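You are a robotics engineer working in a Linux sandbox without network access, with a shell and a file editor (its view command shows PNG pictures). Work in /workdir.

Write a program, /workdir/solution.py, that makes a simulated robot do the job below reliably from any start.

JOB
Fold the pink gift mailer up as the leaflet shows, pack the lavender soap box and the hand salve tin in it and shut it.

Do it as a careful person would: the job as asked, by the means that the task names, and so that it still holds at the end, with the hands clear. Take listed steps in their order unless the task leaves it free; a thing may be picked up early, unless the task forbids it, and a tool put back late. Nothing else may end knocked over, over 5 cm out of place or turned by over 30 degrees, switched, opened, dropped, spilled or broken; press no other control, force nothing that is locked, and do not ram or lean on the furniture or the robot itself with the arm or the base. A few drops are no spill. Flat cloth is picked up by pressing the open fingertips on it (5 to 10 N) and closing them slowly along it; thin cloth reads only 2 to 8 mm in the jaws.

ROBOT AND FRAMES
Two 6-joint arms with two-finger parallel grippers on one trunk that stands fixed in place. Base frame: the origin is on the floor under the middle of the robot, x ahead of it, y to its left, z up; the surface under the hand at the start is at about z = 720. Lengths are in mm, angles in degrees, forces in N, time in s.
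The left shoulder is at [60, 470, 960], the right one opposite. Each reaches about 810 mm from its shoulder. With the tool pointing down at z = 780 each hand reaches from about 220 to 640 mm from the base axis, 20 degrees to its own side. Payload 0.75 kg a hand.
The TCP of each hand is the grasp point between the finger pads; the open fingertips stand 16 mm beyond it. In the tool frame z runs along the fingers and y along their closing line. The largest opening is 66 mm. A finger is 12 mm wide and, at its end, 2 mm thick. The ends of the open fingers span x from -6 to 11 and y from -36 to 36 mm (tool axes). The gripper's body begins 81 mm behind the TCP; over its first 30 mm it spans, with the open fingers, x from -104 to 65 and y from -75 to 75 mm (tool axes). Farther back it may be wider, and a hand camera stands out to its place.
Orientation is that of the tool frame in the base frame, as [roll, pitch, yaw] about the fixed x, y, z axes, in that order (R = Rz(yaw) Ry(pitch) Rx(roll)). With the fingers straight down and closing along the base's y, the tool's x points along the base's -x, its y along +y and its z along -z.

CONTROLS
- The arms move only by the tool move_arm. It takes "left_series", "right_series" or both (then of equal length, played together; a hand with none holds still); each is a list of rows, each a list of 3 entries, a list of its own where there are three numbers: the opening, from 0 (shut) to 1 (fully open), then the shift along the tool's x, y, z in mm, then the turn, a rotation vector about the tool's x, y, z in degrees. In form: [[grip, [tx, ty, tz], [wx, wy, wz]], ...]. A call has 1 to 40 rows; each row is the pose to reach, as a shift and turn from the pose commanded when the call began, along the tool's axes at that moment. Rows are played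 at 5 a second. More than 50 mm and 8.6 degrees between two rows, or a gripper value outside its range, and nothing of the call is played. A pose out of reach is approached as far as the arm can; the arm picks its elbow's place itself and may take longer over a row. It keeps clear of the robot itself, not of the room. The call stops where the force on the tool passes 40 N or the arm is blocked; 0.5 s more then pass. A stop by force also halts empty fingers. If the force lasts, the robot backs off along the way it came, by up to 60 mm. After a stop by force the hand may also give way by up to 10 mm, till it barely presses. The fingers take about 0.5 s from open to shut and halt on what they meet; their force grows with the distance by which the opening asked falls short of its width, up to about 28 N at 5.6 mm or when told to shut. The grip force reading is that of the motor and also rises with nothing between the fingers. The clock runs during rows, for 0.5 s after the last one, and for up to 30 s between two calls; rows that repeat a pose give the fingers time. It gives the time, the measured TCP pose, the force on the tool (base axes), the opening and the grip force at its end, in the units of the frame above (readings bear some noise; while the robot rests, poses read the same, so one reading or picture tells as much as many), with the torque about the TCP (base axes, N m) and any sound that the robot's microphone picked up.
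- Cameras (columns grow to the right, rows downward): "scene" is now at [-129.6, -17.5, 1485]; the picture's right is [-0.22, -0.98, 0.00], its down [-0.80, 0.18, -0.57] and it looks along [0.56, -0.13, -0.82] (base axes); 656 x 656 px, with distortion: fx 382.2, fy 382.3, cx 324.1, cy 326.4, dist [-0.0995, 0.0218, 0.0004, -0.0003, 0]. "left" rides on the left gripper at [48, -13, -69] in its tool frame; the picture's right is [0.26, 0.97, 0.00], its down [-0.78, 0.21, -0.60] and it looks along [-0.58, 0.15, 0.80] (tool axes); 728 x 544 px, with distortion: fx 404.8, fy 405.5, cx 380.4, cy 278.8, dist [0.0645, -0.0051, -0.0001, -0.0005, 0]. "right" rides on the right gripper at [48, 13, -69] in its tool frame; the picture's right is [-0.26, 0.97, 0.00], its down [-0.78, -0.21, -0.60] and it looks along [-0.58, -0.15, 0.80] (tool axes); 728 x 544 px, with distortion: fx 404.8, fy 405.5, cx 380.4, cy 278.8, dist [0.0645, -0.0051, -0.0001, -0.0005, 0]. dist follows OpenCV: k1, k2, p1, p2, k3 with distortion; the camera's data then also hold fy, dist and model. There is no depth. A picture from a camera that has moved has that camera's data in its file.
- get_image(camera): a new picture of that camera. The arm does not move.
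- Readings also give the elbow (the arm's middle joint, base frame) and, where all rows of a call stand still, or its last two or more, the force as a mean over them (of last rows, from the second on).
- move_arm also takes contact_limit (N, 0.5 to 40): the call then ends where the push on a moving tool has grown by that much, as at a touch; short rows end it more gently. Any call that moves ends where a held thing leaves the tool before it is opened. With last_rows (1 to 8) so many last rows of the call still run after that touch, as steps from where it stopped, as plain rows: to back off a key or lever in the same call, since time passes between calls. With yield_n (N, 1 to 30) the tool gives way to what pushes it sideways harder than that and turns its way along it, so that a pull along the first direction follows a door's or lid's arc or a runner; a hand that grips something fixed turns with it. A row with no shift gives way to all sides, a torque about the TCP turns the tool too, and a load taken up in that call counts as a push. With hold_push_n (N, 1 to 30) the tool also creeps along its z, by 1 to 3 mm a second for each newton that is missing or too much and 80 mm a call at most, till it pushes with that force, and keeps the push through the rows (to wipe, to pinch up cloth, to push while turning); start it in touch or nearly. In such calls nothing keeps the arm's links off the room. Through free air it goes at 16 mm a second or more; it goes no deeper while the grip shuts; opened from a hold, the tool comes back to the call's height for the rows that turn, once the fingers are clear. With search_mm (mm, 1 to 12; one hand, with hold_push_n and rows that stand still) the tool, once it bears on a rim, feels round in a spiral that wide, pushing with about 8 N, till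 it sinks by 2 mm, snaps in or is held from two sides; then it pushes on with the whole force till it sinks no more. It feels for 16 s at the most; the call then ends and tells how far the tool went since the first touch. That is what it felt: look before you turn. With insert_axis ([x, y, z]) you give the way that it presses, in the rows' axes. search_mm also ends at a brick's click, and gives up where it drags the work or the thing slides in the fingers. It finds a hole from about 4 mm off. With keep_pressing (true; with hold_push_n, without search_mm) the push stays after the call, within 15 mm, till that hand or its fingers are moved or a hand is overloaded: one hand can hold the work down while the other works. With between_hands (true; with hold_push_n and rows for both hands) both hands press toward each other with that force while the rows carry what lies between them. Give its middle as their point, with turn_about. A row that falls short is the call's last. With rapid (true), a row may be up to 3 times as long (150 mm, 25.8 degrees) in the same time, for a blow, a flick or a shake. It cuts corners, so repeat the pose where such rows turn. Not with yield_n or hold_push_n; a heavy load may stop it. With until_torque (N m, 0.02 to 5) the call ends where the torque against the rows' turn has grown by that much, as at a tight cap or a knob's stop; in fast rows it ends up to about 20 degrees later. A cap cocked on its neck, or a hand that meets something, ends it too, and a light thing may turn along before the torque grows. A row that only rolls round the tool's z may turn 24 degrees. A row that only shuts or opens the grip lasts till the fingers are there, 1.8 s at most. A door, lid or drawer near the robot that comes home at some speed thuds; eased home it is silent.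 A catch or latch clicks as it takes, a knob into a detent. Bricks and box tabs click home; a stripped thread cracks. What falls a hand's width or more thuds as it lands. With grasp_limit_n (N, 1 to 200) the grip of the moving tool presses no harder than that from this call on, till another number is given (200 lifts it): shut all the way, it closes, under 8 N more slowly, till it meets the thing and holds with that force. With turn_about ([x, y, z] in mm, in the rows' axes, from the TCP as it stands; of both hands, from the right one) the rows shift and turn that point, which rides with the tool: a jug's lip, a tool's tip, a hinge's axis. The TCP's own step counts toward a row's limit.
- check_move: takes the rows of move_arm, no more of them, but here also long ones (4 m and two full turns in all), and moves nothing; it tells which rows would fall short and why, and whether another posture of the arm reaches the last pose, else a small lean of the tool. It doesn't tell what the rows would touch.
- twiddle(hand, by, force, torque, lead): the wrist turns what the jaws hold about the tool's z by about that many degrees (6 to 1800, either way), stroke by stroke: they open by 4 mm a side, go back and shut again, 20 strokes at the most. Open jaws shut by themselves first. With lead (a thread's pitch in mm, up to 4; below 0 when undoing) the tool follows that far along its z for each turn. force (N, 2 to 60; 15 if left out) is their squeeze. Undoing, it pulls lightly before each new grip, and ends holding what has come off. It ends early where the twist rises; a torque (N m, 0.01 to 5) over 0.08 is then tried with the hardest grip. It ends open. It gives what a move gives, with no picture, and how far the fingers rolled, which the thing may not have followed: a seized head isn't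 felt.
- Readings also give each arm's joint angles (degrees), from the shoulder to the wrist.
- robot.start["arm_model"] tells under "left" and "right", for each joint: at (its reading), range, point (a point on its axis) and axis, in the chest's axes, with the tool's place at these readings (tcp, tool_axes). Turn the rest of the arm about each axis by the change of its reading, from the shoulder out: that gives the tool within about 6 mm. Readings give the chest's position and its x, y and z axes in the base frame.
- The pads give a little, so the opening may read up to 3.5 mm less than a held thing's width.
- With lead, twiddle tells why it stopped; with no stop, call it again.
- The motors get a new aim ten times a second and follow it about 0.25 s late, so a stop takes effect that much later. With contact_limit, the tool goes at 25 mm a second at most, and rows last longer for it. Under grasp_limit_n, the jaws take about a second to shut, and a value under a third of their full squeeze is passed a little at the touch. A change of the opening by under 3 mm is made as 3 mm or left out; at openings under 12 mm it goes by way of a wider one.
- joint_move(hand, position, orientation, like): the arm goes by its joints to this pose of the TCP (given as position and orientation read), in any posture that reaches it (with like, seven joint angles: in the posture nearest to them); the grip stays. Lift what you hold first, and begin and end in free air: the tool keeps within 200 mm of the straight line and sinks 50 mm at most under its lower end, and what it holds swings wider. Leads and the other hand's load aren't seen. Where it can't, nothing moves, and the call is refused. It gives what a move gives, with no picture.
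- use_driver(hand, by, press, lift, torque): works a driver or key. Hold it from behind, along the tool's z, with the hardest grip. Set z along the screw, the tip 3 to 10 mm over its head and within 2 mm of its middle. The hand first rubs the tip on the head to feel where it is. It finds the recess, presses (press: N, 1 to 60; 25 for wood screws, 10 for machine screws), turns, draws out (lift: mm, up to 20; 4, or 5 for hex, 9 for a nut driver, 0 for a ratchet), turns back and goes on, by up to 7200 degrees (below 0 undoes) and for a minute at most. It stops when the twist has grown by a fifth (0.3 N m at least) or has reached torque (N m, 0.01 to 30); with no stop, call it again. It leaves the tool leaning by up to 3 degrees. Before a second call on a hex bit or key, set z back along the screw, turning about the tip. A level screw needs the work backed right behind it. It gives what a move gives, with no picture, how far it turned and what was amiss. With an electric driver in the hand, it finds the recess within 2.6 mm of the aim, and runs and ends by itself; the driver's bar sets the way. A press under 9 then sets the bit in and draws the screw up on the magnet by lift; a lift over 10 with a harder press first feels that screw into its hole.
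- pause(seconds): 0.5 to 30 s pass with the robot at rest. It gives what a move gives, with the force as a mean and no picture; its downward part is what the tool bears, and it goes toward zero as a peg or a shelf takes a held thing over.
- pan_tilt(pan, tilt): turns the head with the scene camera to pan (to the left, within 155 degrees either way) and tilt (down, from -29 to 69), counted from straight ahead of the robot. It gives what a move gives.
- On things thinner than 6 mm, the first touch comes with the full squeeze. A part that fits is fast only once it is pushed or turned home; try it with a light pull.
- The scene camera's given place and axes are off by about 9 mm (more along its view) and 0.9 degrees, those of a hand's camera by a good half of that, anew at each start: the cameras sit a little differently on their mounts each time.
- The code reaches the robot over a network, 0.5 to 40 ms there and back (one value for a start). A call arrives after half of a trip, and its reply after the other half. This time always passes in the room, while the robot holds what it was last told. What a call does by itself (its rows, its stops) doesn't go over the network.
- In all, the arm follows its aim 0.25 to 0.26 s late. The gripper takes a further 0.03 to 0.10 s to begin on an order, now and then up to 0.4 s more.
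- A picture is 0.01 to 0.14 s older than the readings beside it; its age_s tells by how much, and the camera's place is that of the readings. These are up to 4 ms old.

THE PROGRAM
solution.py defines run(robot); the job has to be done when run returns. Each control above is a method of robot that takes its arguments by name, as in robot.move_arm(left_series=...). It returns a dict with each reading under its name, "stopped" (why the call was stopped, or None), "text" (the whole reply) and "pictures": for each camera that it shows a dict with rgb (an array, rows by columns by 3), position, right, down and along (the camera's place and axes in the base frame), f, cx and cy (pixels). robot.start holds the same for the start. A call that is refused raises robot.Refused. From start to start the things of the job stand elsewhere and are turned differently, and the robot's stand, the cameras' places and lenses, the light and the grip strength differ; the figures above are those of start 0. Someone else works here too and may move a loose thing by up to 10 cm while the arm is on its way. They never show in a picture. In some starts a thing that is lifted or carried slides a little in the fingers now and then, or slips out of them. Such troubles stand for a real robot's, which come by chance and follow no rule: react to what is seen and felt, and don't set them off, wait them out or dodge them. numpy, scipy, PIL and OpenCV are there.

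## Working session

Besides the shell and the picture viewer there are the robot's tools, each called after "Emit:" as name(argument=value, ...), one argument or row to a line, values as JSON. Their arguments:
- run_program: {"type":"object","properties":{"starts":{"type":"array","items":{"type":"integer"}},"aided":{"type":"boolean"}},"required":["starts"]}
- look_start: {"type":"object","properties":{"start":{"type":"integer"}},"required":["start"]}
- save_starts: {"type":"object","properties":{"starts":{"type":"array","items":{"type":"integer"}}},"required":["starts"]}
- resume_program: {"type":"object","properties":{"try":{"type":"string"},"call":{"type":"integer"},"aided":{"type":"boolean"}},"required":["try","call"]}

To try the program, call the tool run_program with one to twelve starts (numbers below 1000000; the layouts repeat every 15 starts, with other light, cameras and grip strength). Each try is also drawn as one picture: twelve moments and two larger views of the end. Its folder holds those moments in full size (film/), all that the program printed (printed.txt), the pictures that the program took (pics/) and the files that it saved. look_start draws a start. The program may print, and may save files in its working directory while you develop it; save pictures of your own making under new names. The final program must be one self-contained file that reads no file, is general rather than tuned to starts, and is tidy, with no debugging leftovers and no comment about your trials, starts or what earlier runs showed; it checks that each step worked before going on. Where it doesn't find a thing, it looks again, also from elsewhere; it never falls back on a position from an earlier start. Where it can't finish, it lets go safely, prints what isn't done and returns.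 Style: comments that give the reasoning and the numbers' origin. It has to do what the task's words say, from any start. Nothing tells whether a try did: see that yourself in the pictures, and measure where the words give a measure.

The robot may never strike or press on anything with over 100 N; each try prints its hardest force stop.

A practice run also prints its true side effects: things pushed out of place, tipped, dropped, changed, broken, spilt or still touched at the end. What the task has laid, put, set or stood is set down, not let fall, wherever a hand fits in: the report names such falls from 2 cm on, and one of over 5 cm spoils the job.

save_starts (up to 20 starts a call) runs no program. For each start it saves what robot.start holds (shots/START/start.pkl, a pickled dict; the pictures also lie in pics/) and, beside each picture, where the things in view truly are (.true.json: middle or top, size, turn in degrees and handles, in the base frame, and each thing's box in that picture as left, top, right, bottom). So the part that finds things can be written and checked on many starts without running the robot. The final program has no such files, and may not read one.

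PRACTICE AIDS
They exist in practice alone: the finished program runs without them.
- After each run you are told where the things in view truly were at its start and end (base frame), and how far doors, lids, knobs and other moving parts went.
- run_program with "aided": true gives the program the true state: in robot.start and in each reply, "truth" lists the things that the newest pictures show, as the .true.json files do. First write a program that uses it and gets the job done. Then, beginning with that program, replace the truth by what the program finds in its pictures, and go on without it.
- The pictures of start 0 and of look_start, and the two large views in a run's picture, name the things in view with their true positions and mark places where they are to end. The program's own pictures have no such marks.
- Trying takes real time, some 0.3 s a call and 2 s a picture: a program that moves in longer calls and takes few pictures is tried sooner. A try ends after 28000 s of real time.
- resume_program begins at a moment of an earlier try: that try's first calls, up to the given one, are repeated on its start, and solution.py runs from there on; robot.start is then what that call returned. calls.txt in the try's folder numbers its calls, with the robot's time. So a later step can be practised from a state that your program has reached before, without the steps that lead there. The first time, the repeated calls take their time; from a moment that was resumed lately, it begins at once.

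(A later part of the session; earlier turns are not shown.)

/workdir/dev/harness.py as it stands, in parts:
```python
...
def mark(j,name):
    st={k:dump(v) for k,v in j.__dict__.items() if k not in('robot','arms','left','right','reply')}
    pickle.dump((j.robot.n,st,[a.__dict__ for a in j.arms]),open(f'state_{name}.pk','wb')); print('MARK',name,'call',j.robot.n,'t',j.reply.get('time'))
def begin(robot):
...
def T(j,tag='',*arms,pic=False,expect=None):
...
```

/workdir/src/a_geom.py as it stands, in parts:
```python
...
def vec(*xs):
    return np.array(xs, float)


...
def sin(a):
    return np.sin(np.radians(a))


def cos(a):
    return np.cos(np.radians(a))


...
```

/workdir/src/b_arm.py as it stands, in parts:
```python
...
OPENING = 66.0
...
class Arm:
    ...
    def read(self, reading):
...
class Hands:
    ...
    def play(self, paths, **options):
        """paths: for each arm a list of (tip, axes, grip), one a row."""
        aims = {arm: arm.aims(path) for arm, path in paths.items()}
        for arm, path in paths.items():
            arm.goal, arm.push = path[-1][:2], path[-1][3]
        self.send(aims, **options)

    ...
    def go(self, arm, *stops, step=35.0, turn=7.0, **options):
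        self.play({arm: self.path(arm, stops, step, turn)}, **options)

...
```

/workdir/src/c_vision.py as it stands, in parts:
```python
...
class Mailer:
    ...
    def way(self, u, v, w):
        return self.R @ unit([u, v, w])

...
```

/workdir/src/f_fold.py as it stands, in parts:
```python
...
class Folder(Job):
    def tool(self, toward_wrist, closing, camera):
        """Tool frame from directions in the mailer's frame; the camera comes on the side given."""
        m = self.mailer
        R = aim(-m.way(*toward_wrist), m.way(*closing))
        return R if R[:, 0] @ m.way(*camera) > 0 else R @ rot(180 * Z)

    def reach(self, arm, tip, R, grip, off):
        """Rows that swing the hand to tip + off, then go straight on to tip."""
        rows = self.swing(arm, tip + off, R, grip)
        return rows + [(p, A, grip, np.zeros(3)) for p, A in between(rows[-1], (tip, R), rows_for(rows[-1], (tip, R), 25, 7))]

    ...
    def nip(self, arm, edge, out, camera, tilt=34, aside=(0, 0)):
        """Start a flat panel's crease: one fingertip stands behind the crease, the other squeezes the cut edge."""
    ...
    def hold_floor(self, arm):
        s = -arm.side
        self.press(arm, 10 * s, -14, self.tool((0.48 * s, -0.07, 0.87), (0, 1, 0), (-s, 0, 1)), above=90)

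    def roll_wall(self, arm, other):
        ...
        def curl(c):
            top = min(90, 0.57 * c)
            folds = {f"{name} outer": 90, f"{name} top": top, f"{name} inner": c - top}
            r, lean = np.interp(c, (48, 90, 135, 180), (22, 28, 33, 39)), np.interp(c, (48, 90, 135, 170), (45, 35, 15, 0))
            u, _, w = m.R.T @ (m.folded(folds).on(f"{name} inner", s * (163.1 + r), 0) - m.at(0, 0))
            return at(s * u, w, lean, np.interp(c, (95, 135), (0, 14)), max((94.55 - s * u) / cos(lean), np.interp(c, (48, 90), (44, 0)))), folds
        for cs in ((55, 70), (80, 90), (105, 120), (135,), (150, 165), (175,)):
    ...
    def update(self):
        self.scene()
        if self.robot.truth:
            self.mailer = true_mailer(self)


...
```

```bash
cd /workdir && cat dev/harness.py dev/build.py dev/dry.py dev/geo.py dev/lib.py dev/mont.py dev/e9.py dev/e15.py dev/e14.py; ls runs; ls start0/pics
```

```text
import pickle, time, sys
np.set_printoptions(precision=1, suppress=True, linewidth=220)
class Spy:
    def __init__(s, robot, n=0):
        s.r=robot; s.start=robot.start; s.Refused=robot.Refused; s.n=n; s.truth={}; s.job=None
    def __getattr__(s, name):
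        f=getattr(s.r,name)
        def call(**kw):
            r=f(**kw); s.n+=1
            for t in r.get('truth') or []: s.truth[t['name'].replace('pink gift mailer ','')]=dict(t,n=s.n)
            if name=='move_arm':
                for l in r['text'].split('\n'):
                    if not l.startswith(('time','left_','right_','chest','head','left joints','right joints')): print('   MSG',s.n,l[:200])
            if name=='get_image' and s.job is not None:
                c=kw['camera']; j=s.job; arm=getattr(j,c) if c!='scene' else None
                pickle.dump(dict(pic=r['pictures'][c],cam=c,pose=arm.camera() if arm else getattr(j,'scene_pose',None),truth=r.get('truth'),hands=[(*a.pose(),a.width) for a in j.arms],mailer=(lambda m:(m.x,m.y,m.yaw,dict(m.folds)))(j.mailer) if getattr(j,'mailer',None) else None),open(f'p{s.n:03d}_{c}.pkl','wb'))
                cv2.imwrite(f'p{s.n:03d}_{c}.png',r['pictures'][c]['rgb'][...,::-1])
            return r
        return call
def dump(o):
    if isinstance(o,Mailer): return ('M',o.x,o.y,o.yaw,o.folds)
    return o
def mark(j,name):
    st={k:dump(v) for k,v in j.__dict__.items() if k not in('robot','arms','left','right','reply')}
    pickle.dump((j.robot.n,st,[a.__dict__ for a in j.arms]),open(f'state_{name}.pk','wb')); print('MARK',name,'call',j.robot.n,'t',j.reply.get('time'))
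def begin(robot):
    if not RESUME:
        j=Folder(Spy(robot))
    else:
        n,st,arms=pickle.loads(RESUME); j=Folder.__new__(Folder); j.robot=Spy(robot,n); j.arms=(Arm.__new__(Arm),Arm.__new__(Arm)); j.left,j.right=j.arms
        for a,d in zip(j.arms,arms): a.push=np.zeros(3); a.bearing=np.zeros(3); a.__dict__.update(d); a.log=[]
        for k,v in st.items(): setattr(j,k,Mailer(*v[1:]) if isinstance(v,tuple) and len(v) and isinstance(v[0],str) and v[0]=='M' else v)
        j.reply=robot.start
    j.robot.job=j; JOB.append(j)
    return j
SHORT={'front wall':'F','back wall':'B','lid':'lid','tuck flap':'tuck','right front ear':'rfe','right back ear':'rbe','left front ear':'lfe','left back ear':'lbe','right outer wall':'rO','right wall top':'rT','right inner wall':'rI','left outer wall':'lO','left wall top':'lT','left inner wall':'lI','right lid wing':'rW','left lid wing':'lW'}
def mine(k): return k.replace(' wall top',' top').replace(' wall','').replace(' flap','').replace('lid wing','wing')
def true_mailer(j):
    """the truth, carried into the calibrated frame"""
    t=j.robot.truth; P=[];Q=[]; old=getattr(j,'tfolds',{}); j.tfolds=old=old|{mine(k):t[k]['now'] for k in SHORT if k in t}
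    if 'pink gift mailer' not in t: return j.mailer
    b=t['pink gift mailer']
    for k in('right back ear','left back ear','right lid wing','left lid wing','right front ear','left front ear'):
        w='front wall' if 'front' in k else 'back wall'
        if k in t and w in t and t[k]['n']>t[w]['n'] and not b['tilt'] and abs(old.get('lid',0))<2 and t[w]['now']>40:
            a=rot(-b['yaw']*Z)@t[k]['axis']; a=a*np.sign(a[2]); t[w]=dict(t[w],n=t[k]['n'],now=np.degrees(np.arctan2(a[2],a[1]*(-1 if 'front' in k else 1)))); old[mine(w)]=t[w]['now']
    n=t['pink gift mailer']['n']; m0=Mailer(0,0,0,old)
    for k in SHORT:
        if k in t and t[k]['n']==n and mine(k) in('front','back','right outer','left outer'):
            P.append(m0.on(mine(k),*PANELS[mine(k)][1],1.35)[:2]); Q.append(t[k]['pivot'][:2])
    b=t['pink gift mailer']; P=np.array(P+[(0,0)]); Q=np.array(Q+[b['centre'][:2]])
    f=least_squares(lambda x:np.r_[(P@rot(x[2]*Z)[:2,:2].T+x[:2]-Q).ravel(),x[2]-b['yaw']],[*b['centre'][:2],b['yaw']]).x
    if not hasattr(j,'toff'): j.toff=vec(j.mailer.x,j.mailer.y,j.mailer.yaw)-f
    return Mailer(*(f+j.toff),old)
LAST={}; JOB=[]; SHOTS=[]; DRY=False
def T(j,tag='',*arms,pic=False,expect=None):
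    t=j.robot.truth; b=t.get('pink gift mailer'); n=j.robot.n; M=j.mailer
    m=true_mailer(j) if b else (M.folded(expect) if expect else M)
    if DRY and tag in('released','front'): j.mailer=m
    s=f"[{n}] {tag}: "+' '.join(f"{v}={t[k]['now']:.0f}" for k,v in SHORT.items() if k in t and abs(t[k]['now']-LAST.get(k,0))>.9); LAST.update({k:t[k]['now'] for k in SHORT if k in t and abs(t[k]['now']-LAST.get(k,0))>.9})
    if b: s+=f" | off {(M.R.T@(m.at(0,0)-M.at(0,0)))[:2]} {m.yaw-M.yaw:.1f}"+(f" tilt {b['tilt']} z {b['centre'][2]}" if b['tilt'] or b['centre'][2]>722 else '')
    H=[(*a.pose(),a.width) for a in j.arms]
    for a in arms:
        i=j.arms.index(a)
        if DRY: s+=f" | {a.name[0]} q {a.q.round().astype(int)} "+' '.join(clash(m,*H[i],1.0,H[1-i])); continue
        s+=f" | {a.name[0]} miss {(M.R.T@(a.pose()[0]-a.goal[0])).round()} F {(M.R.T@a.force).round()} w {a.width:.0f} ".replace('. ',' ').replace('.]',']')+' '.join(clash(m,*H[i],1.0,H[1-i]))
    print(' '.join(s.split()))
    if pic:
        im=np.vstack([draw(m,H,e,330,.8) for e in ((0.01,-1,.05),(1,.3,.7))]); cv2.putText(im,f'{n} {tag}',(3,15),0,.5,(0,0,0)); SHOTS.append(im)
        S=SHOTS[-10:]; S=S+[S[0]*0]*(-len(S)%5 if len(S)>5 else 0); cv2.imwrite('views.png',np.vstack([np.hstack(S[i:i+5]) for i in range(0,len(S),5)]))
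import sys,glob,pickle
exp=sys.argv[1]; res=None
if len(sys.argv)>2:
    res=open(glob.glob(f'/workdir/runs/{sys.argv[2]}*/state_{sys.argv[3]}.pk')[0],'rb').read(); print('resume',glob.glob(f'/workdir/runs/{sys.argv[2]}*/state_{sys.argv[3]}.pk')[0],'call',pickle.loads(res)[0])
s=''.join(open(f).read() for f in sorted(glob.glob('/workdir/src/[a-y]_*.py')))+f'RESUME={res!r}\n'+open('/workdir/dev/geo.py').read()+open('/workdir/dev/harness.py').read()+open(f'/workdir/dev/{exp}.py').read()
s+='''
_run=run
def run(robot):
    try: _run(robot)
    except Failed as e:
        if DRY: raise
        import traceback; print('FAILED',e,[(x.name,x.lineno) for x in traceback.extract_tb(e.__traceback__)][1:-2]); mark(JOB[0],'crash')
'''
compile(s,'solution.py','exec'); open('/workdir/solution.py','w').write(s)
"""Kinematic dry run of solution.py (resume builds only): checks reach and row limits."""
import runpy,pickle,os,sys,numpy as np
from scipy.spatial.transform import Rotation
g=runpy.run_path('/workdir/solution.py'); os.makedirs('/tmp/dry',exist_ok=True); os.chdir('/tmp/dry')
G=g['run'].__globals__; G['DRY']=True
for k in ('BAND','BAND_LOADED','SAG','GIVE'): G[k]=G[k]*0
g=G
st=pickle.load(open('/workdir/shots/12/start.pkl','rb'))
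class Fake:
    class Refused(Exception): pass
    def __init__(s):
        n,_,arms=pickle.loads(g['RESUME']); s.arms={}; s.t=0
        for d in arms:
            a=g['Arm'].__new__(g['Arm']); a.bearing=np.zeros(3); a.__dict__.update(d); s.arms[a.name]=a
        s.start=s.reply()
    def reply(s):
        r=dict(stopped=None,text='time',pictures=st['pictures'],time=s.t,truth=[])
        for n,a in s.arms.items():
            p,R=a.nominal(a.q); r[n+'_position']=p; r[n+'_orientation']=Rotation.from_matrix(R).as_euler('xyz',degrees=True)
            r[n+'_joint angles']=np.insert(a.q,2,0); r[n+'_gripper_width']=round(66*a.grip,1); r[n+'_wrist_force']=[0,0,0]; r[n+'_finger_force']=0; r[n+'_wrist_torque']=[0,0,0]
        return r
    def move_arm(s,**kw):
        for n,a in s.arms.items():
            if n+'_series' not in kw: continue
            p0,R0=a.command; last=(p0,R0)
            for grip,t,w in kw[n+'_series']:
                p,R=p0+R0@np.array(t),R0@g['rot'](w)
                assert g['rows_for'](last,(p,R),50,8.6)==1,'row too long'
                q=a.solve(p,R,a.q); last=(p,R)
                if np.abs(q-a.q).max()>25: print('  DRY big joint step',n,(q-a.q).round(),q.round())
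                a.way=np.clip(a.way+(q-a.q)/.125,-1,1); a.q=q+g['SAG']*a.torques(q,np.zeros(3))[0]; a.grip=grip
                tip,A=a.pose()
                if not g['clear_of_deck'](tip,A): print('  DRY deck',n,tip.round())
                low=(tip+(g['BODY']-g['TIP'])@A.T)[:,2].min()
                if low<724: print('  DRY body low',n,tip.round(),low.round())
            a.command=last; k=len(kw[n+'_series'])
        s.t+=.5+.2*k
        return s.reply()
    def get_image(s,camera): return s.reply()
    def pause(s,seconds): return s.reply()
    def pan_tilt(s,**kw): return s.reply()
    def joint_move(s,hand,position,orientation,like=None):
        a=s.arms[hand]; a.command=(np.array(position),Rotation.from_euler('xyz',orientation,degrees=True).as_matrix()); a.q=a.solve(*a.command,a.q if like is None else np.delete(like,2)); return s.reply()
if '-q' in sys.argv: g['run'].__globals__['T']=lambda *a,**k:None
f=Fake()
try: g['run'](f)
except G['Failed'] as e:
    import traceback; print('FAILED',e,[(x.name,x.lineno) for x in traceback.extract_tb(e.__traceback__)][1:-2]); tb=e.__traceback__
    while tb.tb_next: tb=tb.tb_next
    l=tb.tb_frame.f_locals
    if 'near' in l and 'tip' in l: a=l.get('arm',l['self']); print('near',l['near'],'solve',a.solve(l['tip']-l['R']@G['TIP'],l['R'],l['near'] if l['near'] is not None else 1))
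    sys.exit()
if 1: print('dry ok, time',round(f.t))
from scipy.spatial import ConvexHull
def _box(x,y,z): return np.array([(a,b,c) for a in x for b in y for c in z],float)
def pieces(width):
    """convex pieces of the gripper, tool frame relative to TIP"""
    out={}
    for s in (1,-1):
        h=width/2
        out['f+' if s>0 else 'f-']=np.array([(x,s*(h+y),z) for x,y,z in [(-3,0,16),(9,0,16),(-3,2,16),(9,2,16),(-27,4,-50),(30,4,-50),(-27,30,-50),(30,30,-50),(-27,4,-78),(30,4,-78),(-27,36,-78),(30,36,-78)]],float)
    out['rail']=_box((-37,32),(-75,75),(-78,-102)); out['d405']=np.array([(x,y,z) for y in(-30,30) for x,z in((-118,-120),(-95,-94),(-65,-115),(-75,-140),(-20,-125),(-20,-140))],float)
    out['cube']=_box((40,66),(-25,25),(-74,-97)); out['wrist']=_box((-30,35),(-35,35),(-102,-215))
    return {k:v-TIP for k,v in out.items()}
_H={}
def hulls(width):
    k=round(width)
    if k not in _H: _H[k]={n:(P,ConvexHull(P).equations,ConvexHull(P).simplices) for n,P in pieces(k).items()}
    return _H[k]
def _grid(o):
    o=np.float32(o); P=[(u,v) for u in np.arange(o[:,0].min(),o[:,0].max(),4) for v in np.arange(o[:,1].min(),o[:,1].max(),4) if cv2.pointPolygonTest(o,(float(u),float(v)),False)>=0]
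    P+=[a+(b-a)*t for a,b in zip(o,np.roll(o,-1,0)) for t in np.arange(0,1,2/np.linalg.norm(b-a))]
    return np.column_stack([np.array(P),np.full(len(P),CARD/2)])
GRID={n:_grid(p[3]) for n,p in PANELS.items()}
def clash(m,tip,R,width,margin=0,other=None):
    out=[]
    for n,G in GRID.items():
        A,t=m.frame(n); P=(G@A.T+t-tip)@R
        for k,(V,E,_) in hulls(width).items():
            d=(P@E[:,:3].T+E[:,3]).max(1).min()-CARD/2
            if d<margin: out.append(f'{k}/{n}:{d:.0f}')
    for k,(V,E,_) in hulls(width).items():
        W=V@R.T+tip
        if W[:,2].min()-TABLE<margin: out.append(f'{k}/table:{W[:,2].min()-TABLE:.0f}')
        if other:
            S=np.concatenate([W+(np.roll(W,i,0)-W)*t for i in range(1,len(W)//2+1) for t in(0,.25,.5,.75)])
            for k2,(V2,E2,_) in hulls(other[2]).items():
                d=(((S-other[0])@other[1])@E2[:,:3].T+E2[:,3]).max(1).min()
                if d<20: out.append(f'{k}/OTHER {k2}:{d:.0f}')
    return out
def draw(m,hands,eye=(0.5,-1,0.6),size=420,scale=1.05):
    e=m.R@unit(eye); r=unit(np.cross(Z,e)); u=np.cross(e,r); c=m.at(0,0,70); im=np.full((size,size,3),235,np.uint8); zb=np.full((size,size),-1e9); yy,xx=np.mgrid[:size,:size]
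    def poly(P,col,edge):
        Q=np.column_stack([size/2+scale*(P-c)@r,size/2-scale*(P-c)@u,(P-c)@e]); n=np.cross(Q[1]-Q[0],Q[-1]-Q[0])
        if abs(n[2])<1e-6: return
        k=np.zeros((size,size),np.uint8); cv2.fillPoly(k,[np.int32(Q[:,:2].round())],1)
        if edge: cv2.polylines(k,[np.int32(Q[:,:2].round())],True,2)
        z=np.clip(Q[0,2]-(n[0]*(xx-Q[0,0])+n[1]*(yy-Q[0,1]))/n[2],Q[:,2].min(),Q[:,2].max()); ok=(k>0)&(z>zb-.5); zb[ok]=z[ok]
        sh=.55+.45*abs(unit(np.cross(P[1]-P[0],P[-1]-P[0]))@unit([.3,.5,1])); im[ok]=np.array(col)*sh; im[ok&(k==2)]=(60,40,90)
    for n,p in PANELS.items(): poly(np.array([m.on(n,*q,CARD/2) for q in p[3]]),(200,170,255),True)
    for (tip,R,w),col in zip(hands,((200,140,90),(110,170,110))):
        for V,E,S in hulls(w).values():
            for s in S: poly(V[s]@R.T+tip,col,False)
    return im
import glob,pickle,sys,time
exec(''.join(open(f).read() for f in sorted(glob.glob('/workdir/src/[a-y]_*.py'))))
np.set_printoptions(precision=1,suppress=True,linewidth=200)
exec(open('/workdir/dev/geo.py').read())
_st=pickle.load(open('/workdir/shots/12/start.pkl','rb'))
class _R: start=_st
j=Folder(_R); L,R=j.arms; j.mailer=m=Mailer(370,20,-90)
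def Q(arm,tip,A,near=1):
    q=arm.solve(tip-A@TIP,A,near); return None if q is None else q.round().astype(int)
def cloud(tip,A,w):
    out=[]
    for k,(V,E,_) in hulls(w).items():
        W=V@A.T+tip
        out.append(np.concatenate([W+(np.roll(W,i,0)-W)*t for i in range(1,len(W)//2+1) for t in(0,.2,.4,.6,.8)]))
    return np.concatenate(out)
def card(M,names=None):
    return np.concatenate([GRID[n][::3]@M.frame(n)[0].T+M.frame(n)[1] for n in names or GRID])
def gap(P,tip,A,w):
    Q=(P-tip)@A
    return min((Q@E[:,:3].T+E[:,3]).max(1).min() for V,E,_ in hulls(w).values())
def pose(lean,az,roll):
    """az: azimuth of the wrist in the mailer's frame (0=+u, 90=+v); roll 0: camera on the lower side"""
    o=j.mailer.way(cos(az),sin(az),0); z=-(o*sin(lean)+Z*cos(lean)); x=o*cos(lean)-Z*sin(lean)
    return np.column_stack([x,np.cross(z,x),z])@rot(roll*Z)
def search_hold(arm,spots,cards,hands,leans=(20,30,40,50),azs=range(-90,91,15),top=8):
    res=[]
    for u,v in spots:
        tip=j.mailer.at(u,v,4)
        for lean in leans:
            for az in azs:
                for roll in range(-180,180,15):
                    A=pose(lean,az if arm is R else 180-az,roll); q=arm.joints(tip,A,1)
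                    if q is None or abs(q[4])<15 or abs(q[5])>165 or q[2]<35 or not clear_of_deck(tip,A) or (tip+(BODY-TIP)@A.T)[:,2].min()<735: continue
                    c=gap(cards,tip,A,0)
                    if c<4: continue
                    h=gap(hands,tip,A,0)
                    res.append((round(min(c*1.5,h)),round(c),round(h),u,v,lean,az,roll,q.round().astype(int).tolist()))
    for r in sorted(res)[::-1][:top]: print(r)
import sys
from PIL import Image, ImageDraw
def mont(files,cols=2,scale=1.0,out='/workdir/pics/m.png',rot=False,crop=None):
    ims=[Image.open(f).convert('RGB') for f in files]
    if crop: ims=[i.crop(crop) for i in ims]
    ims=[i.rotate(180) if rot else i for i in ims]
    ims=[i.resize((int(i.width*scale),int(i.height*scale)),Image.LANCZOS) for i in ims]
    w=max(i.width for i in ims);h=max(i.height for i in ims)
    W=Image.new('RGB',(cols*w,((len(ims)+cols-1)//cols)*h))
    for k,(i,f) in enumerate(zip(ims,files)):
        ImageDraw.Draw(i).text((3,3),f.split('/')[-1],fill=(255,255,0)); W.paste(i,((k%cols)*w,(k//cols)*h))
    W.save(out)
if __name__=='__main__':
    a=sys.argv[1:]; rot='-r' in a; a=[x for x in a if x!='-r']
    mont(a[2:],int(a[0]),float(a[1]),rot=rot)
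def run(robot):
    j=begin(robot)
    j.fold_ears(); mark(j,'ears')
def run(robot):
    j=begin(robot); self=j; R,L=j.right,j.left
    j.update(); m=j.mailer
    j.go(L,(m.at(-230,-30,130),))
    j.roll_wall(R,L); j.look(R); mark(j,'right')
def run(robot):
    j=begin(robot); self=j; R,L=j.right,j.left
    j.update(); m=j.mailer
    if DRY: j.mailer=m.folded({'front':87,'back':66})
    j.go(R,(m.at(220,-60,130),))
    j.fold_ear(R,'back'); j.fold_ear(R,'front')
    j.let_go(L,(L.goal[0]+m.way(-0.5,0,1)*60,))
    j.hold_flap(R); j.update()
    j.fold_ear(L,'back'); j.fold_ear(L,'front')
    j.let_go(R,(R.goal[0]+m.way(0.5,0,1)*60,))
    j.update(); T(j,'ears'); mark(j,'ears')
002_start1
003_start12
004_start12
005_start12
006_start12
007_start12
007_start5
008_start12
009_start12
010_start12
011_start12
011_start5
012_start12
013_start12
014_start12
015_start12
016_start12
017_start12
018_start12
019_start12
020_start5
021_start5
022_start5
023_start5
024_start5
025_start5
026_start5
027_start5
028_start5
029_start5
030_start5
031_start5
032_start5
033_start5
034_start5
035_start5
036_start5
037_start5
038_start5
000_left.json
000_left.png
000_right.json
000_right.png
000_scene.json
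000_scene.png
```

View /workdir/start0/pics/000_scene.png

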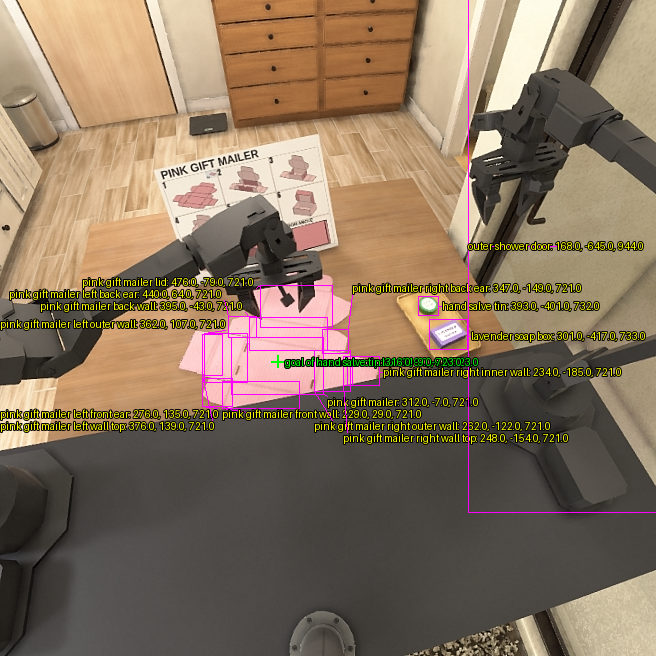

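```bash
cd /workdir && ls runs/038_start5 runs/038_start5/film && tail -30 runs/038_start5/printed.txt | cut -c1-260
```

```text
runs/038_start5:
calls.txt
film
film.png
p090_scene.pkl
p090_scene.png
p096_scene.pkl
p096_scene.png
p102_scene.pkl
p102_scene.png
p107_scene.pkl
p107_scene.png
p113_scene.pkl
p113_scene.png
p119_scene.pkl
p119_scene.png
p121_scene.pkl
p121_scene.png
pics
printed.txt
solution.py
state_ears.pk
views.png

runs/038_start5/film:
00_126s.png
01_134s.png
02_153s.png
03_161s.png
04_169s.png
05_178s.png
06_191s.png
07_191s.png
08_212s.png
09_217s.png
10_229s.png
11_230s.png
[92] 45: B=84 rfe=-12 rbe=41 lfe=-12 lbe=-10 | off [0. 0.] 0.0 | r miss [1 2 0] F [-1 4 -2] w 0 f-/right back ear:-1
[93] 105: B=82 rbe=105 | off [0. 0.] 0.0 | r miss [ 0 -1 0] F [-0 2 -4] w 0 f+/right back ear:1 f-/right back ear:1
[94] right back ear: F=86 B=76 rbe=155 | off [-0.1 0.1] -0.0 | r miss [ 2 2 -0] F [ 3 -3 3] w 0 f+/right back ear:0 f-/right back ear:1
[96] left: rbe=80 | off [0. 0.] 0.0 | r miss [ 1 -1 -0] F [-1 1 -2] w 0
[98] 45: F=87 rfe=40 | off [0. 0.] 0.0 | r miss [ 1 -2 -0] F [ 3 -3 1] w 0 f+/right front ear:-1
[99] 105: F=83 rfe=108 | off [0. 0.] 0.0 | r miss [-0 -2 1] F [ 2 -2 2] w 0 f+/right front ear:1 f-/right front ear:1
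[100] right front ear: F=78 rfe=162 | off [ 0. -0.] -0.0 | r miss [-3 -6 2] F [-0 1 -1] w 0 f-/right front ear:0
[102] left: rfe=84 | off [0. 0.] 0.0 | r miss [ 1 -1 -0] F [-1 2 -2] w 0
   press right h 0.5 slant -0.1 -> -0.2 F [-3.9 -4.2 26. ]
[109] 45: B=84 lbe=38 | off [0. 0.] 0.0 | l miss [-2 2 0] F [ 1 3 -2] w 0 f+/left back ear:-2
[110] 105: B=82 lbe=107 | off [-0. -0.] -0.0 | l miss [-1 -1 -1] F [-0 2 -3] w 0 f+/left back ear:0 f-/left back ear:1
[111] left back ear: B=77 lbe=159 | off [ 0. -0.] -0.0 | l miss [-1 1 -0] F [-3 -3 2] w 0 f-/left back ear:1
[113] left: lbe=82 | off [0. 0.] 0.0 | l miss [ 1 0 -0] F [ 1 2 -4] w 0
[115] 45: F=83 lfe=40 | off [0. 0.2] -0.2 | l miss [-3 1 -2] F [-3 -3 1] w 0 f-/left front ear:-1
[116] 105: lfe=108 | off [0. 0.2] -0.2 | l miss [-1 -1 -0] F [-3 -2 1] w 0 f+/left front ear:1 f-/left front ear:1
[117] left front ear: F=79 lfe=165 | off [0. 0.2] -0.2 | l miss [ 1 -5 -0] F [-3 -1 2] w 0 f+/left front ear:1
[119] left: lfe=86 | off [0. 0.] 0.0 | l miss [ 1 -0 1] F [ 1 1 -3] w 0
[121] ears: | off [0. 0.] 0.0
MARK ears call 121 t 229.5
```

View /workdir/runs/038_start5/film.png

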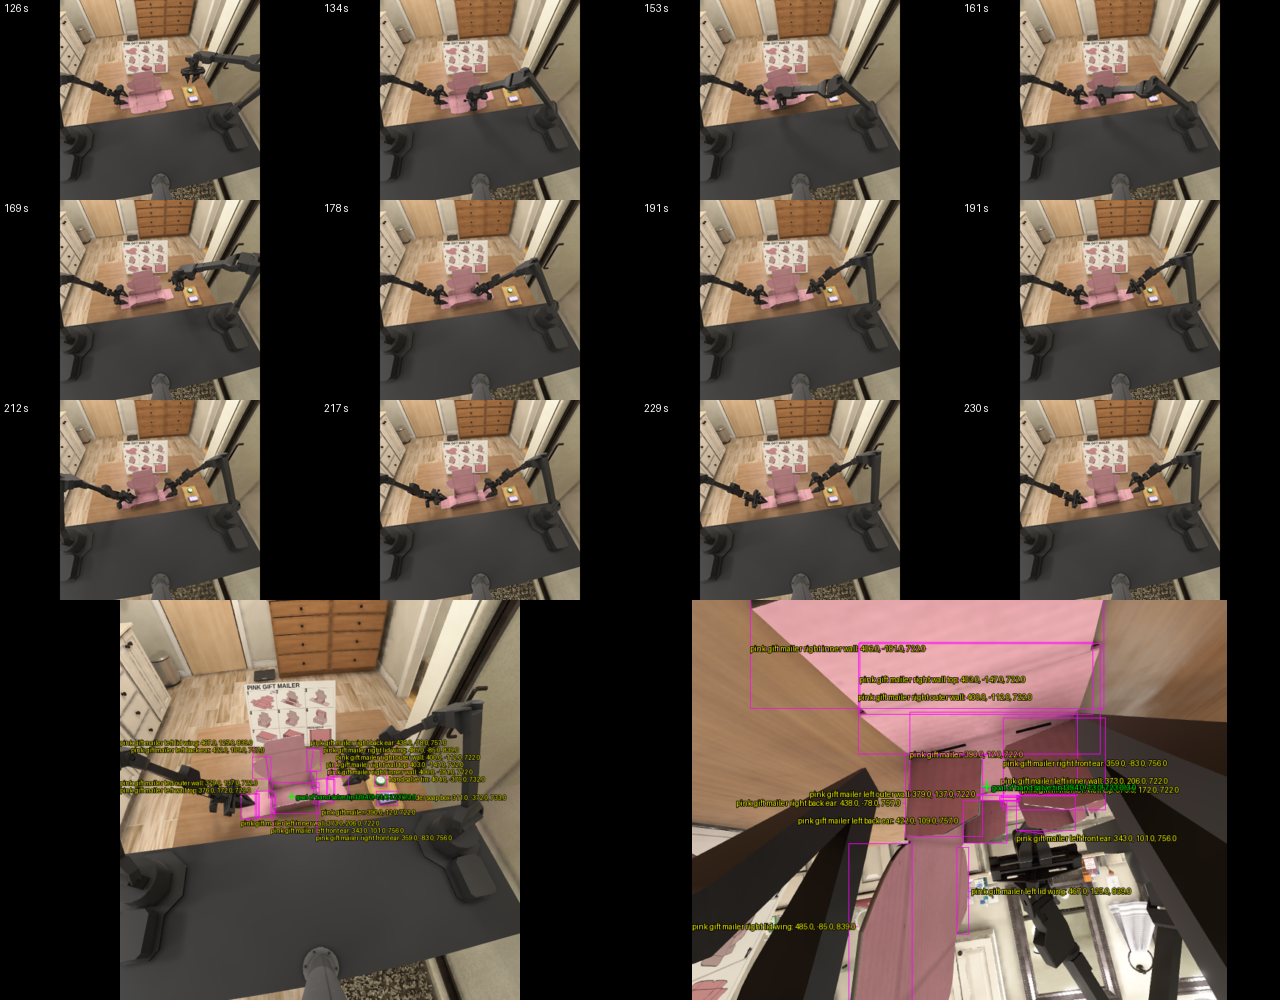

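```bash
cd /workdir && python3 - <<'E'
s=open('src/f_fold.py').read()
s=s.replace("top = min(90, 0.57 * c)","top = np.interp(c, (0, 120, 180), (0, 36, 65))")
s=s.replace('''{f"{name} outer": 90, f"{name} top": top''','''{f"{name} outer": 88, f"{name} top": top''')
s=s.replace("max((94.55 - s * u)","max((95.5 - s * u)")
open('src/f_fold.py','w').write(s)
E
python3 dev/build.py e15 038 ears && python3 dev/dry.py
```

```text
resume /workdir/runs/038_start5/state_ears.pk call 121
[127] nipped: | r q [ 41 39 98 0 42 -146] f+/right inner:-1 f-/right inner:-0
[128] tilted: | r q [ 52 52 73 -22 78 -126]
   press left h 0.0 slant -4.1 -> -4.1 F [0. 0. 0.]
[135] under: | r q [ 19 38 114 73 45 -51] f+/right inner:-1
[136] rising: | r q [ 27 33 113 73 42 -41] | l q [ 51 44 94 36 21 110] f+/floor:1 f-/floor:1
[138] curl 70: | r q [ 39 34 104 62 36 -18] f-/right front ear:-0 f-/right outer:-1 f+/right inner:0
[139] curl 90: | r q [ 41 35 101 52 34 -8] f-/right front ear:-1 f-/right outer:0 f+/right inner:-0
[140] curl 120: | r q [ 48 34 100 19 26 27] f-/right front ear:-0 f-/right outer:0 f+/right inner:-1
[141] curl 135: | r q [52 34 99 -3 25 49] f-/right front ear:-0 f-/right outer:0 f+/right inner:0
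[143] curl 165: | r q [ 56 39 91 -17 40 60] f-/right front ear:-1 f-/right outer:-0 f+/right inner:0
[144] curl 175: | r q [ 56 40 90 -18 42 61] f-/right front ear:-1 f-/right outer:-0 f-/right top:0 f+/right inner:-0
[145] squeezed: | r q [ 56 40 90 -18 42 61] f-/right front ear:-6
[146] down 8: | r q [ 56 40 90 -18 42 61] f-/right front ear:-6
[147] down 16: | r q [ 56 40 90 -18 42 61] f-/right front ear:-6
[148] rolled: | r q [ 56 31 87 -15 54 57]
MARK right call 149 t 54.2
dry ok, time 54
```

Emit:
resume_program(
  try="runs/038_start5",
  call=121,
  aided=true,
)

```text
start 5: the program ran to its end; ended at 294 s after 28 calls; force stops 0; side effects: gift mailer right side is still touched; gift mailer right inner is still touched; gift mailer front is still touched; picture: runs/039_start5/film.png
truly, at the start (base frame, mm): pink gift mailer middle [302.0, -43.0, 721.0], turned -125.0 degrees; lavender soap box middle [311.0, -372.0, 733.0], turned -88.0 degrees; pink gift mailer inside top [306.0, -45.0, 723.0], turned -125.0 degrees; hand salve tin middle [404.0, -375.0, 732.0], turned -92.0 degrees; pink gift mailer left outer wall middle [374.0, 59.0, 721.0], turned to -0.0 degrees (shut 90.0, open 0.0); pink gift mailer back wall middle [376.0, -95.0, 721.0], turned to -0.0 degrees (shut 90.0, open 0.0); pink gift mailer left back ear middle [442.0, 1.0, 721.0], turned to 0.0 degrees (shut 90.0, open 0.0); pink gift mailer left wall top middle [394.0, 88.0, 721.0], turned to 0.0 degrees (shut 90.0, open 0.0); pink gift mailer front wall middle [229.0, 9.0, 721.0], turned to 0.0 degrees (shut 90.0, open 0.0); pink gift mailer left front ear middle [296.0, 103.0, 721.0], turned to -0.0 degrees (shut 90.0, open 0.0); pink gift mailer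 left inner wall middle [414.0, 116.0, 721.0], turned to 0.0 degrees (shut 90.0, open 0.0); pink gift mailer left lid wing middle [510.0, -61.0, 721.0], turned to 0.0 degrees (shut 90.0, open 0.0); pink gift mailer lid middle [449.0, -146.0, 721.0], turned to -0.0 degrees (shut 90.0, open 0.0); pink gift mailer right outer wall middle [230.0, -145.0, 721.0], turned to -0.0 degrees (shut 90.0, open 0.0); pink gift mailer right back ear middle [308.0, -189.0, 721.0], turned to 0.0 degrees (shut 90.0, open 0.0); outer shower door middle [168.0, -645.0, 944.0], slid to 0.0 (shut 0.0, open 580.0)
truly, at the end (base frame, mm): pink gift mailer middle [356.0, -4.0, 784.0], turned -79.0 degrees; lavender soap box middle [311.0, -372.0, 733.0], turned -88.0 degrees; pink gift mailer inside top [360.0, -3.0, 783.0], turned -79.0 degrees; hand salve tin middle [404.0, -375.0, 732.0], turned -92.0 degrees; pink gift mailer right front ear middle [361.0, -86.0, 847.0], turned to 89.4 degrees (shut 90.0, open 0.0); pink gift mailer right inner wall middle [393.0, -66.0, 829.0], turned to 115.1 degrees (shut 90.0, open 0.0); pink gift mailer right wall top middle [410.0, -77.0, 851.0], turned to 34.4 degrees (shut 90.0, open 0.0); pink gift mailer right outer wall middle [391.0, -87.0, 824.0], turned to 89.2 degrees (shut 90.0, open 0.0); pink gift mailer front wall middle [321.0, -1.0, 846.0], turned to 80.5 degrees (shut 90.0, open 0.0); pink gift mailer left front ear middle [326.0, 91.0, 819.0], turned to 85.2 degrees (shut 90.0, open 0.0); pink gift mailer left wall top middle [326.0, 152.0, 760.0], turned to 0.3 degrees (shut 90.0, open 0.0); pink gift mailer left inner wall middle [320.0, 185.0, 756.0], turned to 0.3 degrees (shut 90.0, open 0.0); pink gift mailer left outer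 wall middle [332.0, 118.0, 765.0], turned to 1.5 degrees (shut 90.0, open 0.0); pink gift mailer left back ear middle [388.0, 98.0, 774.0], turned to 81.5 degrees (shut 90.0, open 0.0); pink gift mailer left lid wing middle [466.0, 132.0, 817.0], turned to 0.0 degrees (shut 90.0, open 0.0); pink gift mailer back wall middle [425.0, 8.0, 772.0], turned to 80.5 degrees (shut 90.0, open 0.0)
truly, parts that move: pink gift mailer left outer wall turns from 90 (shut) to 0 (open) degrees: -0 at the start, -0 to 1.5 on the way, 1.5 at the end; pink gift mailer back wall turns from 90 (shut) to 0 (open) degrees: -0 at the start, -0 to 83.7 on the way, 80.5 at the end; pink gift mailer left back ear turns from 90 (shut) to 0 (open) degrees: 0 at the start, -10.1 to 159.2 on the way, 81.5 at the end; pink gift mailer left wall top turns from 90 (shut) to 0 (open) degrees: 0 at the start, -0.2 to 0.3 on the way, 0.3 at the end; pink gift mailer front wall turns from 90 (shut) to 0 (open) degrees: 0 at the start, 0 to 86.7 on the way, 80.5 at the end; pink gift mailer left front ear turns from 90 (shut) to 0 (open) degrees: -0 at the start, -11.7 to 164.9 on the way, 85.2 at the end; pink gift mailer left inner wall turns from 90 (shut) to 0 (open) degrees: 0 at the start, 0 to 0.3 on the way, 0.3 at the end; pink gift mailer left lid wing turns from 90 (shut) to 0 (open) degrees: 0 at the start, 0 to 0 on the way, 0 at the end
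[127] nipped: rfe=84 rbe=80 lfe=86 lbe=82 | off [-4.4 -0.3] -0.4 | r miss [-3 -2 0] F [-1 2 10] w 65 f-/right outer:0 f-/right top:0 f+/right inner:-2
[128] tilted: F=79 rT=11 rI=22 | off [-4.2 0.1] -0.5 | r miss [-4 -2 0] F [ 2 -2 15] w 64 f-/right back ear:-4 f-/right front ear:-7 f-/right outer:-0 f-/right top:-0 f+/right inner:-2
   press left h 0.3 slant -4.1 -> -4.1 F [ 0.1  1.3 16.8]
[135] under: B=77 rT=8 rI=15 | off [-2.8 -0.2] -0.4 | r miss [ 3 -2 -0] F [ 6 1 -1] w 0 f+/right inner:-2
[136] rising: rO=24 rT=16 rI=56 | off [-4. 0.3] -0.0 | r miss [0 2 1] F [ 2 0 -2] w 29 f+/right inner:1 | l miss [ 0 -1 -0] F [-1 -1 18] w 0 f+/floor:1 f-/floor:1
[138] curl 70: rfe=89 rbe=88 rO=86 rT=12 rI=51 | off [-4. 0.3] -0.0 | r miss [-1 4 4] F [ 3 -3 6] w 33 f-/right outer:-0 f-/right top:-0 f+/right inner:0
[139] curl 90: rO=88 rT=16 rI=65 | off [-4. 0.3] -0.0 | r miss [-2 4 5] F [ 2 -2 5] w 36 f-/right outer:1 f+/right inner:0
[140] curl 120: rfe=91 rbe=91 rO=91 rI=90 | off [-4. 0.3] -0.0 | r miss [-2 4 8] F [1 0 1] w 36 f+/right inner:0
[141] curl 135: rfe=89 rbe=89 rO=89 rT=14 rI=117 | off [-4. 0.3] -0.0 | r miss [-2 3 4] F [1 1 3] w 32 f+/right inner:0
[143] curl 165: rO=90 rT=25 rI=123 | off [-3.7 0.4] 0.4 | r miss [-7 3 11] F [ 4 -4 12] w 22 f-/right outer:-0 f+/right inner:-0
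[144] curl 175: B=78 rT=29 | off [-3.9 0.3] 0.6 | r miss [-9 3 14] F [ 4 -5 14] w 20 f-/right outer:-0 f+/right inner:-1
[145] squeezed: B=79 rT=34 rI=124 | off [-4.7 0.4] 0.6 | r miss [-8 4 14] F [ 3 -4 15] w 16 f-/right outer:-0 f+/right inner:-1
[146] down 8: rT=38 | off [-4.9 0.3] 0.8 | r miss [-7 4 13] F [ 1 0 17] w 15 f-/right outer:0 f+/right inner:-1
[147] down 16: F=80 B=80 rT=48 | off [-4.9 0.3] 0.8 | r miss [-5 4 11] F [ 1 0 23] w 11 f-/right outer:0 f+/right inner:-1
[148] rolled: rT=34 rI=115 lO=2 | off [ 11.5 -32.5] 5.7 tilt 37 z 784.0 | r miss [-2 -1 -0] F [-0 -0 -2] w 26
MARK right call 149 t 294.2
```

```bash
cd /workdir && ls runs/039_start5 && python3 dev/mont.py 2 0.8 runs/039_start5/p149_right.png runs/039_start5/film/$(ls runs/039_start5/film | tail -1)
```

```text
calls.txt
film
film.png
p122_scene.pkl
p122_scene.png
p149_right.pkl
p149_right.png
pics
printed.txt
solution.py
state_right.pk
views.png
```

View /workdir/runs/039_start5/views.png

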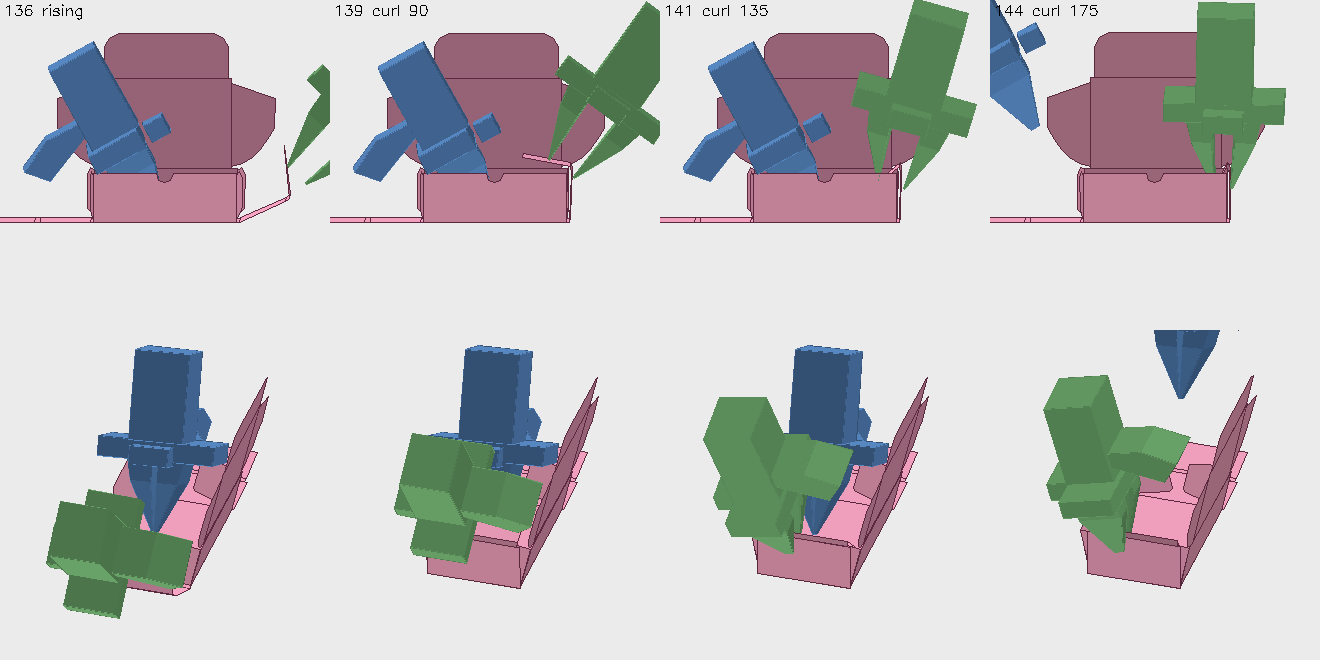

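```bash
cd /workdir && cat > dev/e16.py <<'E'
def mk(j,arm):
    s, m = -arm.side, j.mailer
    def at(u, w, lean, opening=0.0, force=(0, 0), v=-12):
        closing = vec(s * cos(lean), 0, -sin(lean))
        R = j.tool((s * sin(lean), 0, cos(lean)), closing, (0, -1, 0))
        return (m.at(s * u, v, w) + m.way(*closing) * opening / 2, R, opening / OPENING, m.R @ vec(s * force[0], 0, force[1]))
    def cap(lean,d,h=72,force=(0,0),hu=91):
        return at(hu-d*sin(lean),h-d*cos(lean),lean,(95.2-hu+d*sin(lean))/cos(lean),force)
    return at,cap
def run(robot):
    j=begin(robot); self=j; R,L=j.right,j.left; arm,other=R,L; name='right'; s=1
    j.update(); m=j.mailer
    j.go(L,(m.at(-230,-30,130),))
    j.nip(arm, (224.1 * s, -8), (s, 0), (0, 1, 0), 30)
    j.go(arm, (arm.goal[0] + m.way(s, 0, 1) * 80,))
    j.hold_floor(other); j.update(); m=j.mailer
    at,cap=mk(j,arm)
    j.play({arm: j.reach(arm, *at(232, 8, 45)[:3], 40 * Z)})
    j.go(arm, at(230, 2, 45), at(220, 2, 45, force=(-2.5, 0)), at(218, 10, 45, force=(-2.5, 0.4)), at(213, 22, 45, force=(-2, 0.4)), step=4)
    j.go(arm, at(200, 34, 45, force=(-1, 0.5)), at(180, 50, 45, 15, (-1, 0.5)), at(150, 68, 45, 30, (-1, 0)), step=8)
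    j.go(arm, at(130, 79, 45, 40), at(108, 85, 48, 45), at(90, 87, 52, 45), step=8)
    T(j,'up',arm,expect={'right outer':70,'right inner':50})
    j.go(arm, at(79, 83, 56, 38),at(74,74,60,42),step=6)
    T(j,'over',arm,other,expect={'right outer':88,'right inner':65,'right top':15},pic=True)
    j.go(arm, cap(62,18),step=4)
    T(j,'cap',arm,other,expect={'right outer':88,'right inner':100,'right top':15},pic=True); mark(j,'cap')
    for f in (8,14,20,25,30):
        j.go(arm,cap(62,18,71,(0,-f)),(),())
        T(j,f'press {f}',arm,expect={'right outer':88,'right inner':100,'right top':15},pic=f in(20,30))
    mark(j,'pressed')
E
python3 dev/build.py e16 038 ears && python3 dev/dry.py
```

```text
resume /workdir/runs/038_start5/state_ears.pk call 121
[127] nipped: | r q [ 41 39 98 0 42 -146] f+/right inner:-1 f-/right inner:-0
[128] tilted: | r q [ 52 52 73 -22 78 -126]
   press left h 0.0 slant -4.1 -> -4.1 F [0. 0. 0.]
[138] up: | r q [ 32 36 108 82 44 -44] f+/right inner:-4
[139] over: | r q [ 32 42 107 94 50 -55] f-/right front ear:-1 f-/right outer:-1 f+/right inner:-2 | l q [ 51 44 94 36 21 110] f+/floor:1 f-/floor:1
[140] cap: | r q [ 32 45 106 97 52 -58] f-/right front ear:-1 f-/right outer:-0 f+/right inner:-1 | l q [ 51 44 94 36 21 110] f+/floor:1 f-/floor:1
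MARK cap call 140 t 40.5
[141] press 8: | r q [ 32 45 106 97 52 -58] f-/right front ear:-2 f-/right outer:-0 f+/right top:1 f+/right inner:-2
[142] press 14: | r q [ 32 45 106 97 52 -58] f-/right front ear:-2 f-/right outer:-0 f+/right top:1 f+/right inner:-2
[143] press 20: | r q [ 32 45 106 97 52 -58] f-/right front ear:-2 f-/right outer:-0 f+/right top:1 f+/right inner:-2
[144] press 25: | r q [ 32 45 106 97 52 -58] f-/right front ear:-2 f-/right outer:-0 f+/right top:1 f+/right inner:-2
[145] press 30: | r q [ 32 45 106 97 52 -58] f-/right front ear:-2 f-/right outer:-0 f+/right top:1 f+/right inner:-2
MARK pressed call 145 t 46.00000000000001
dry ok, time 46
```

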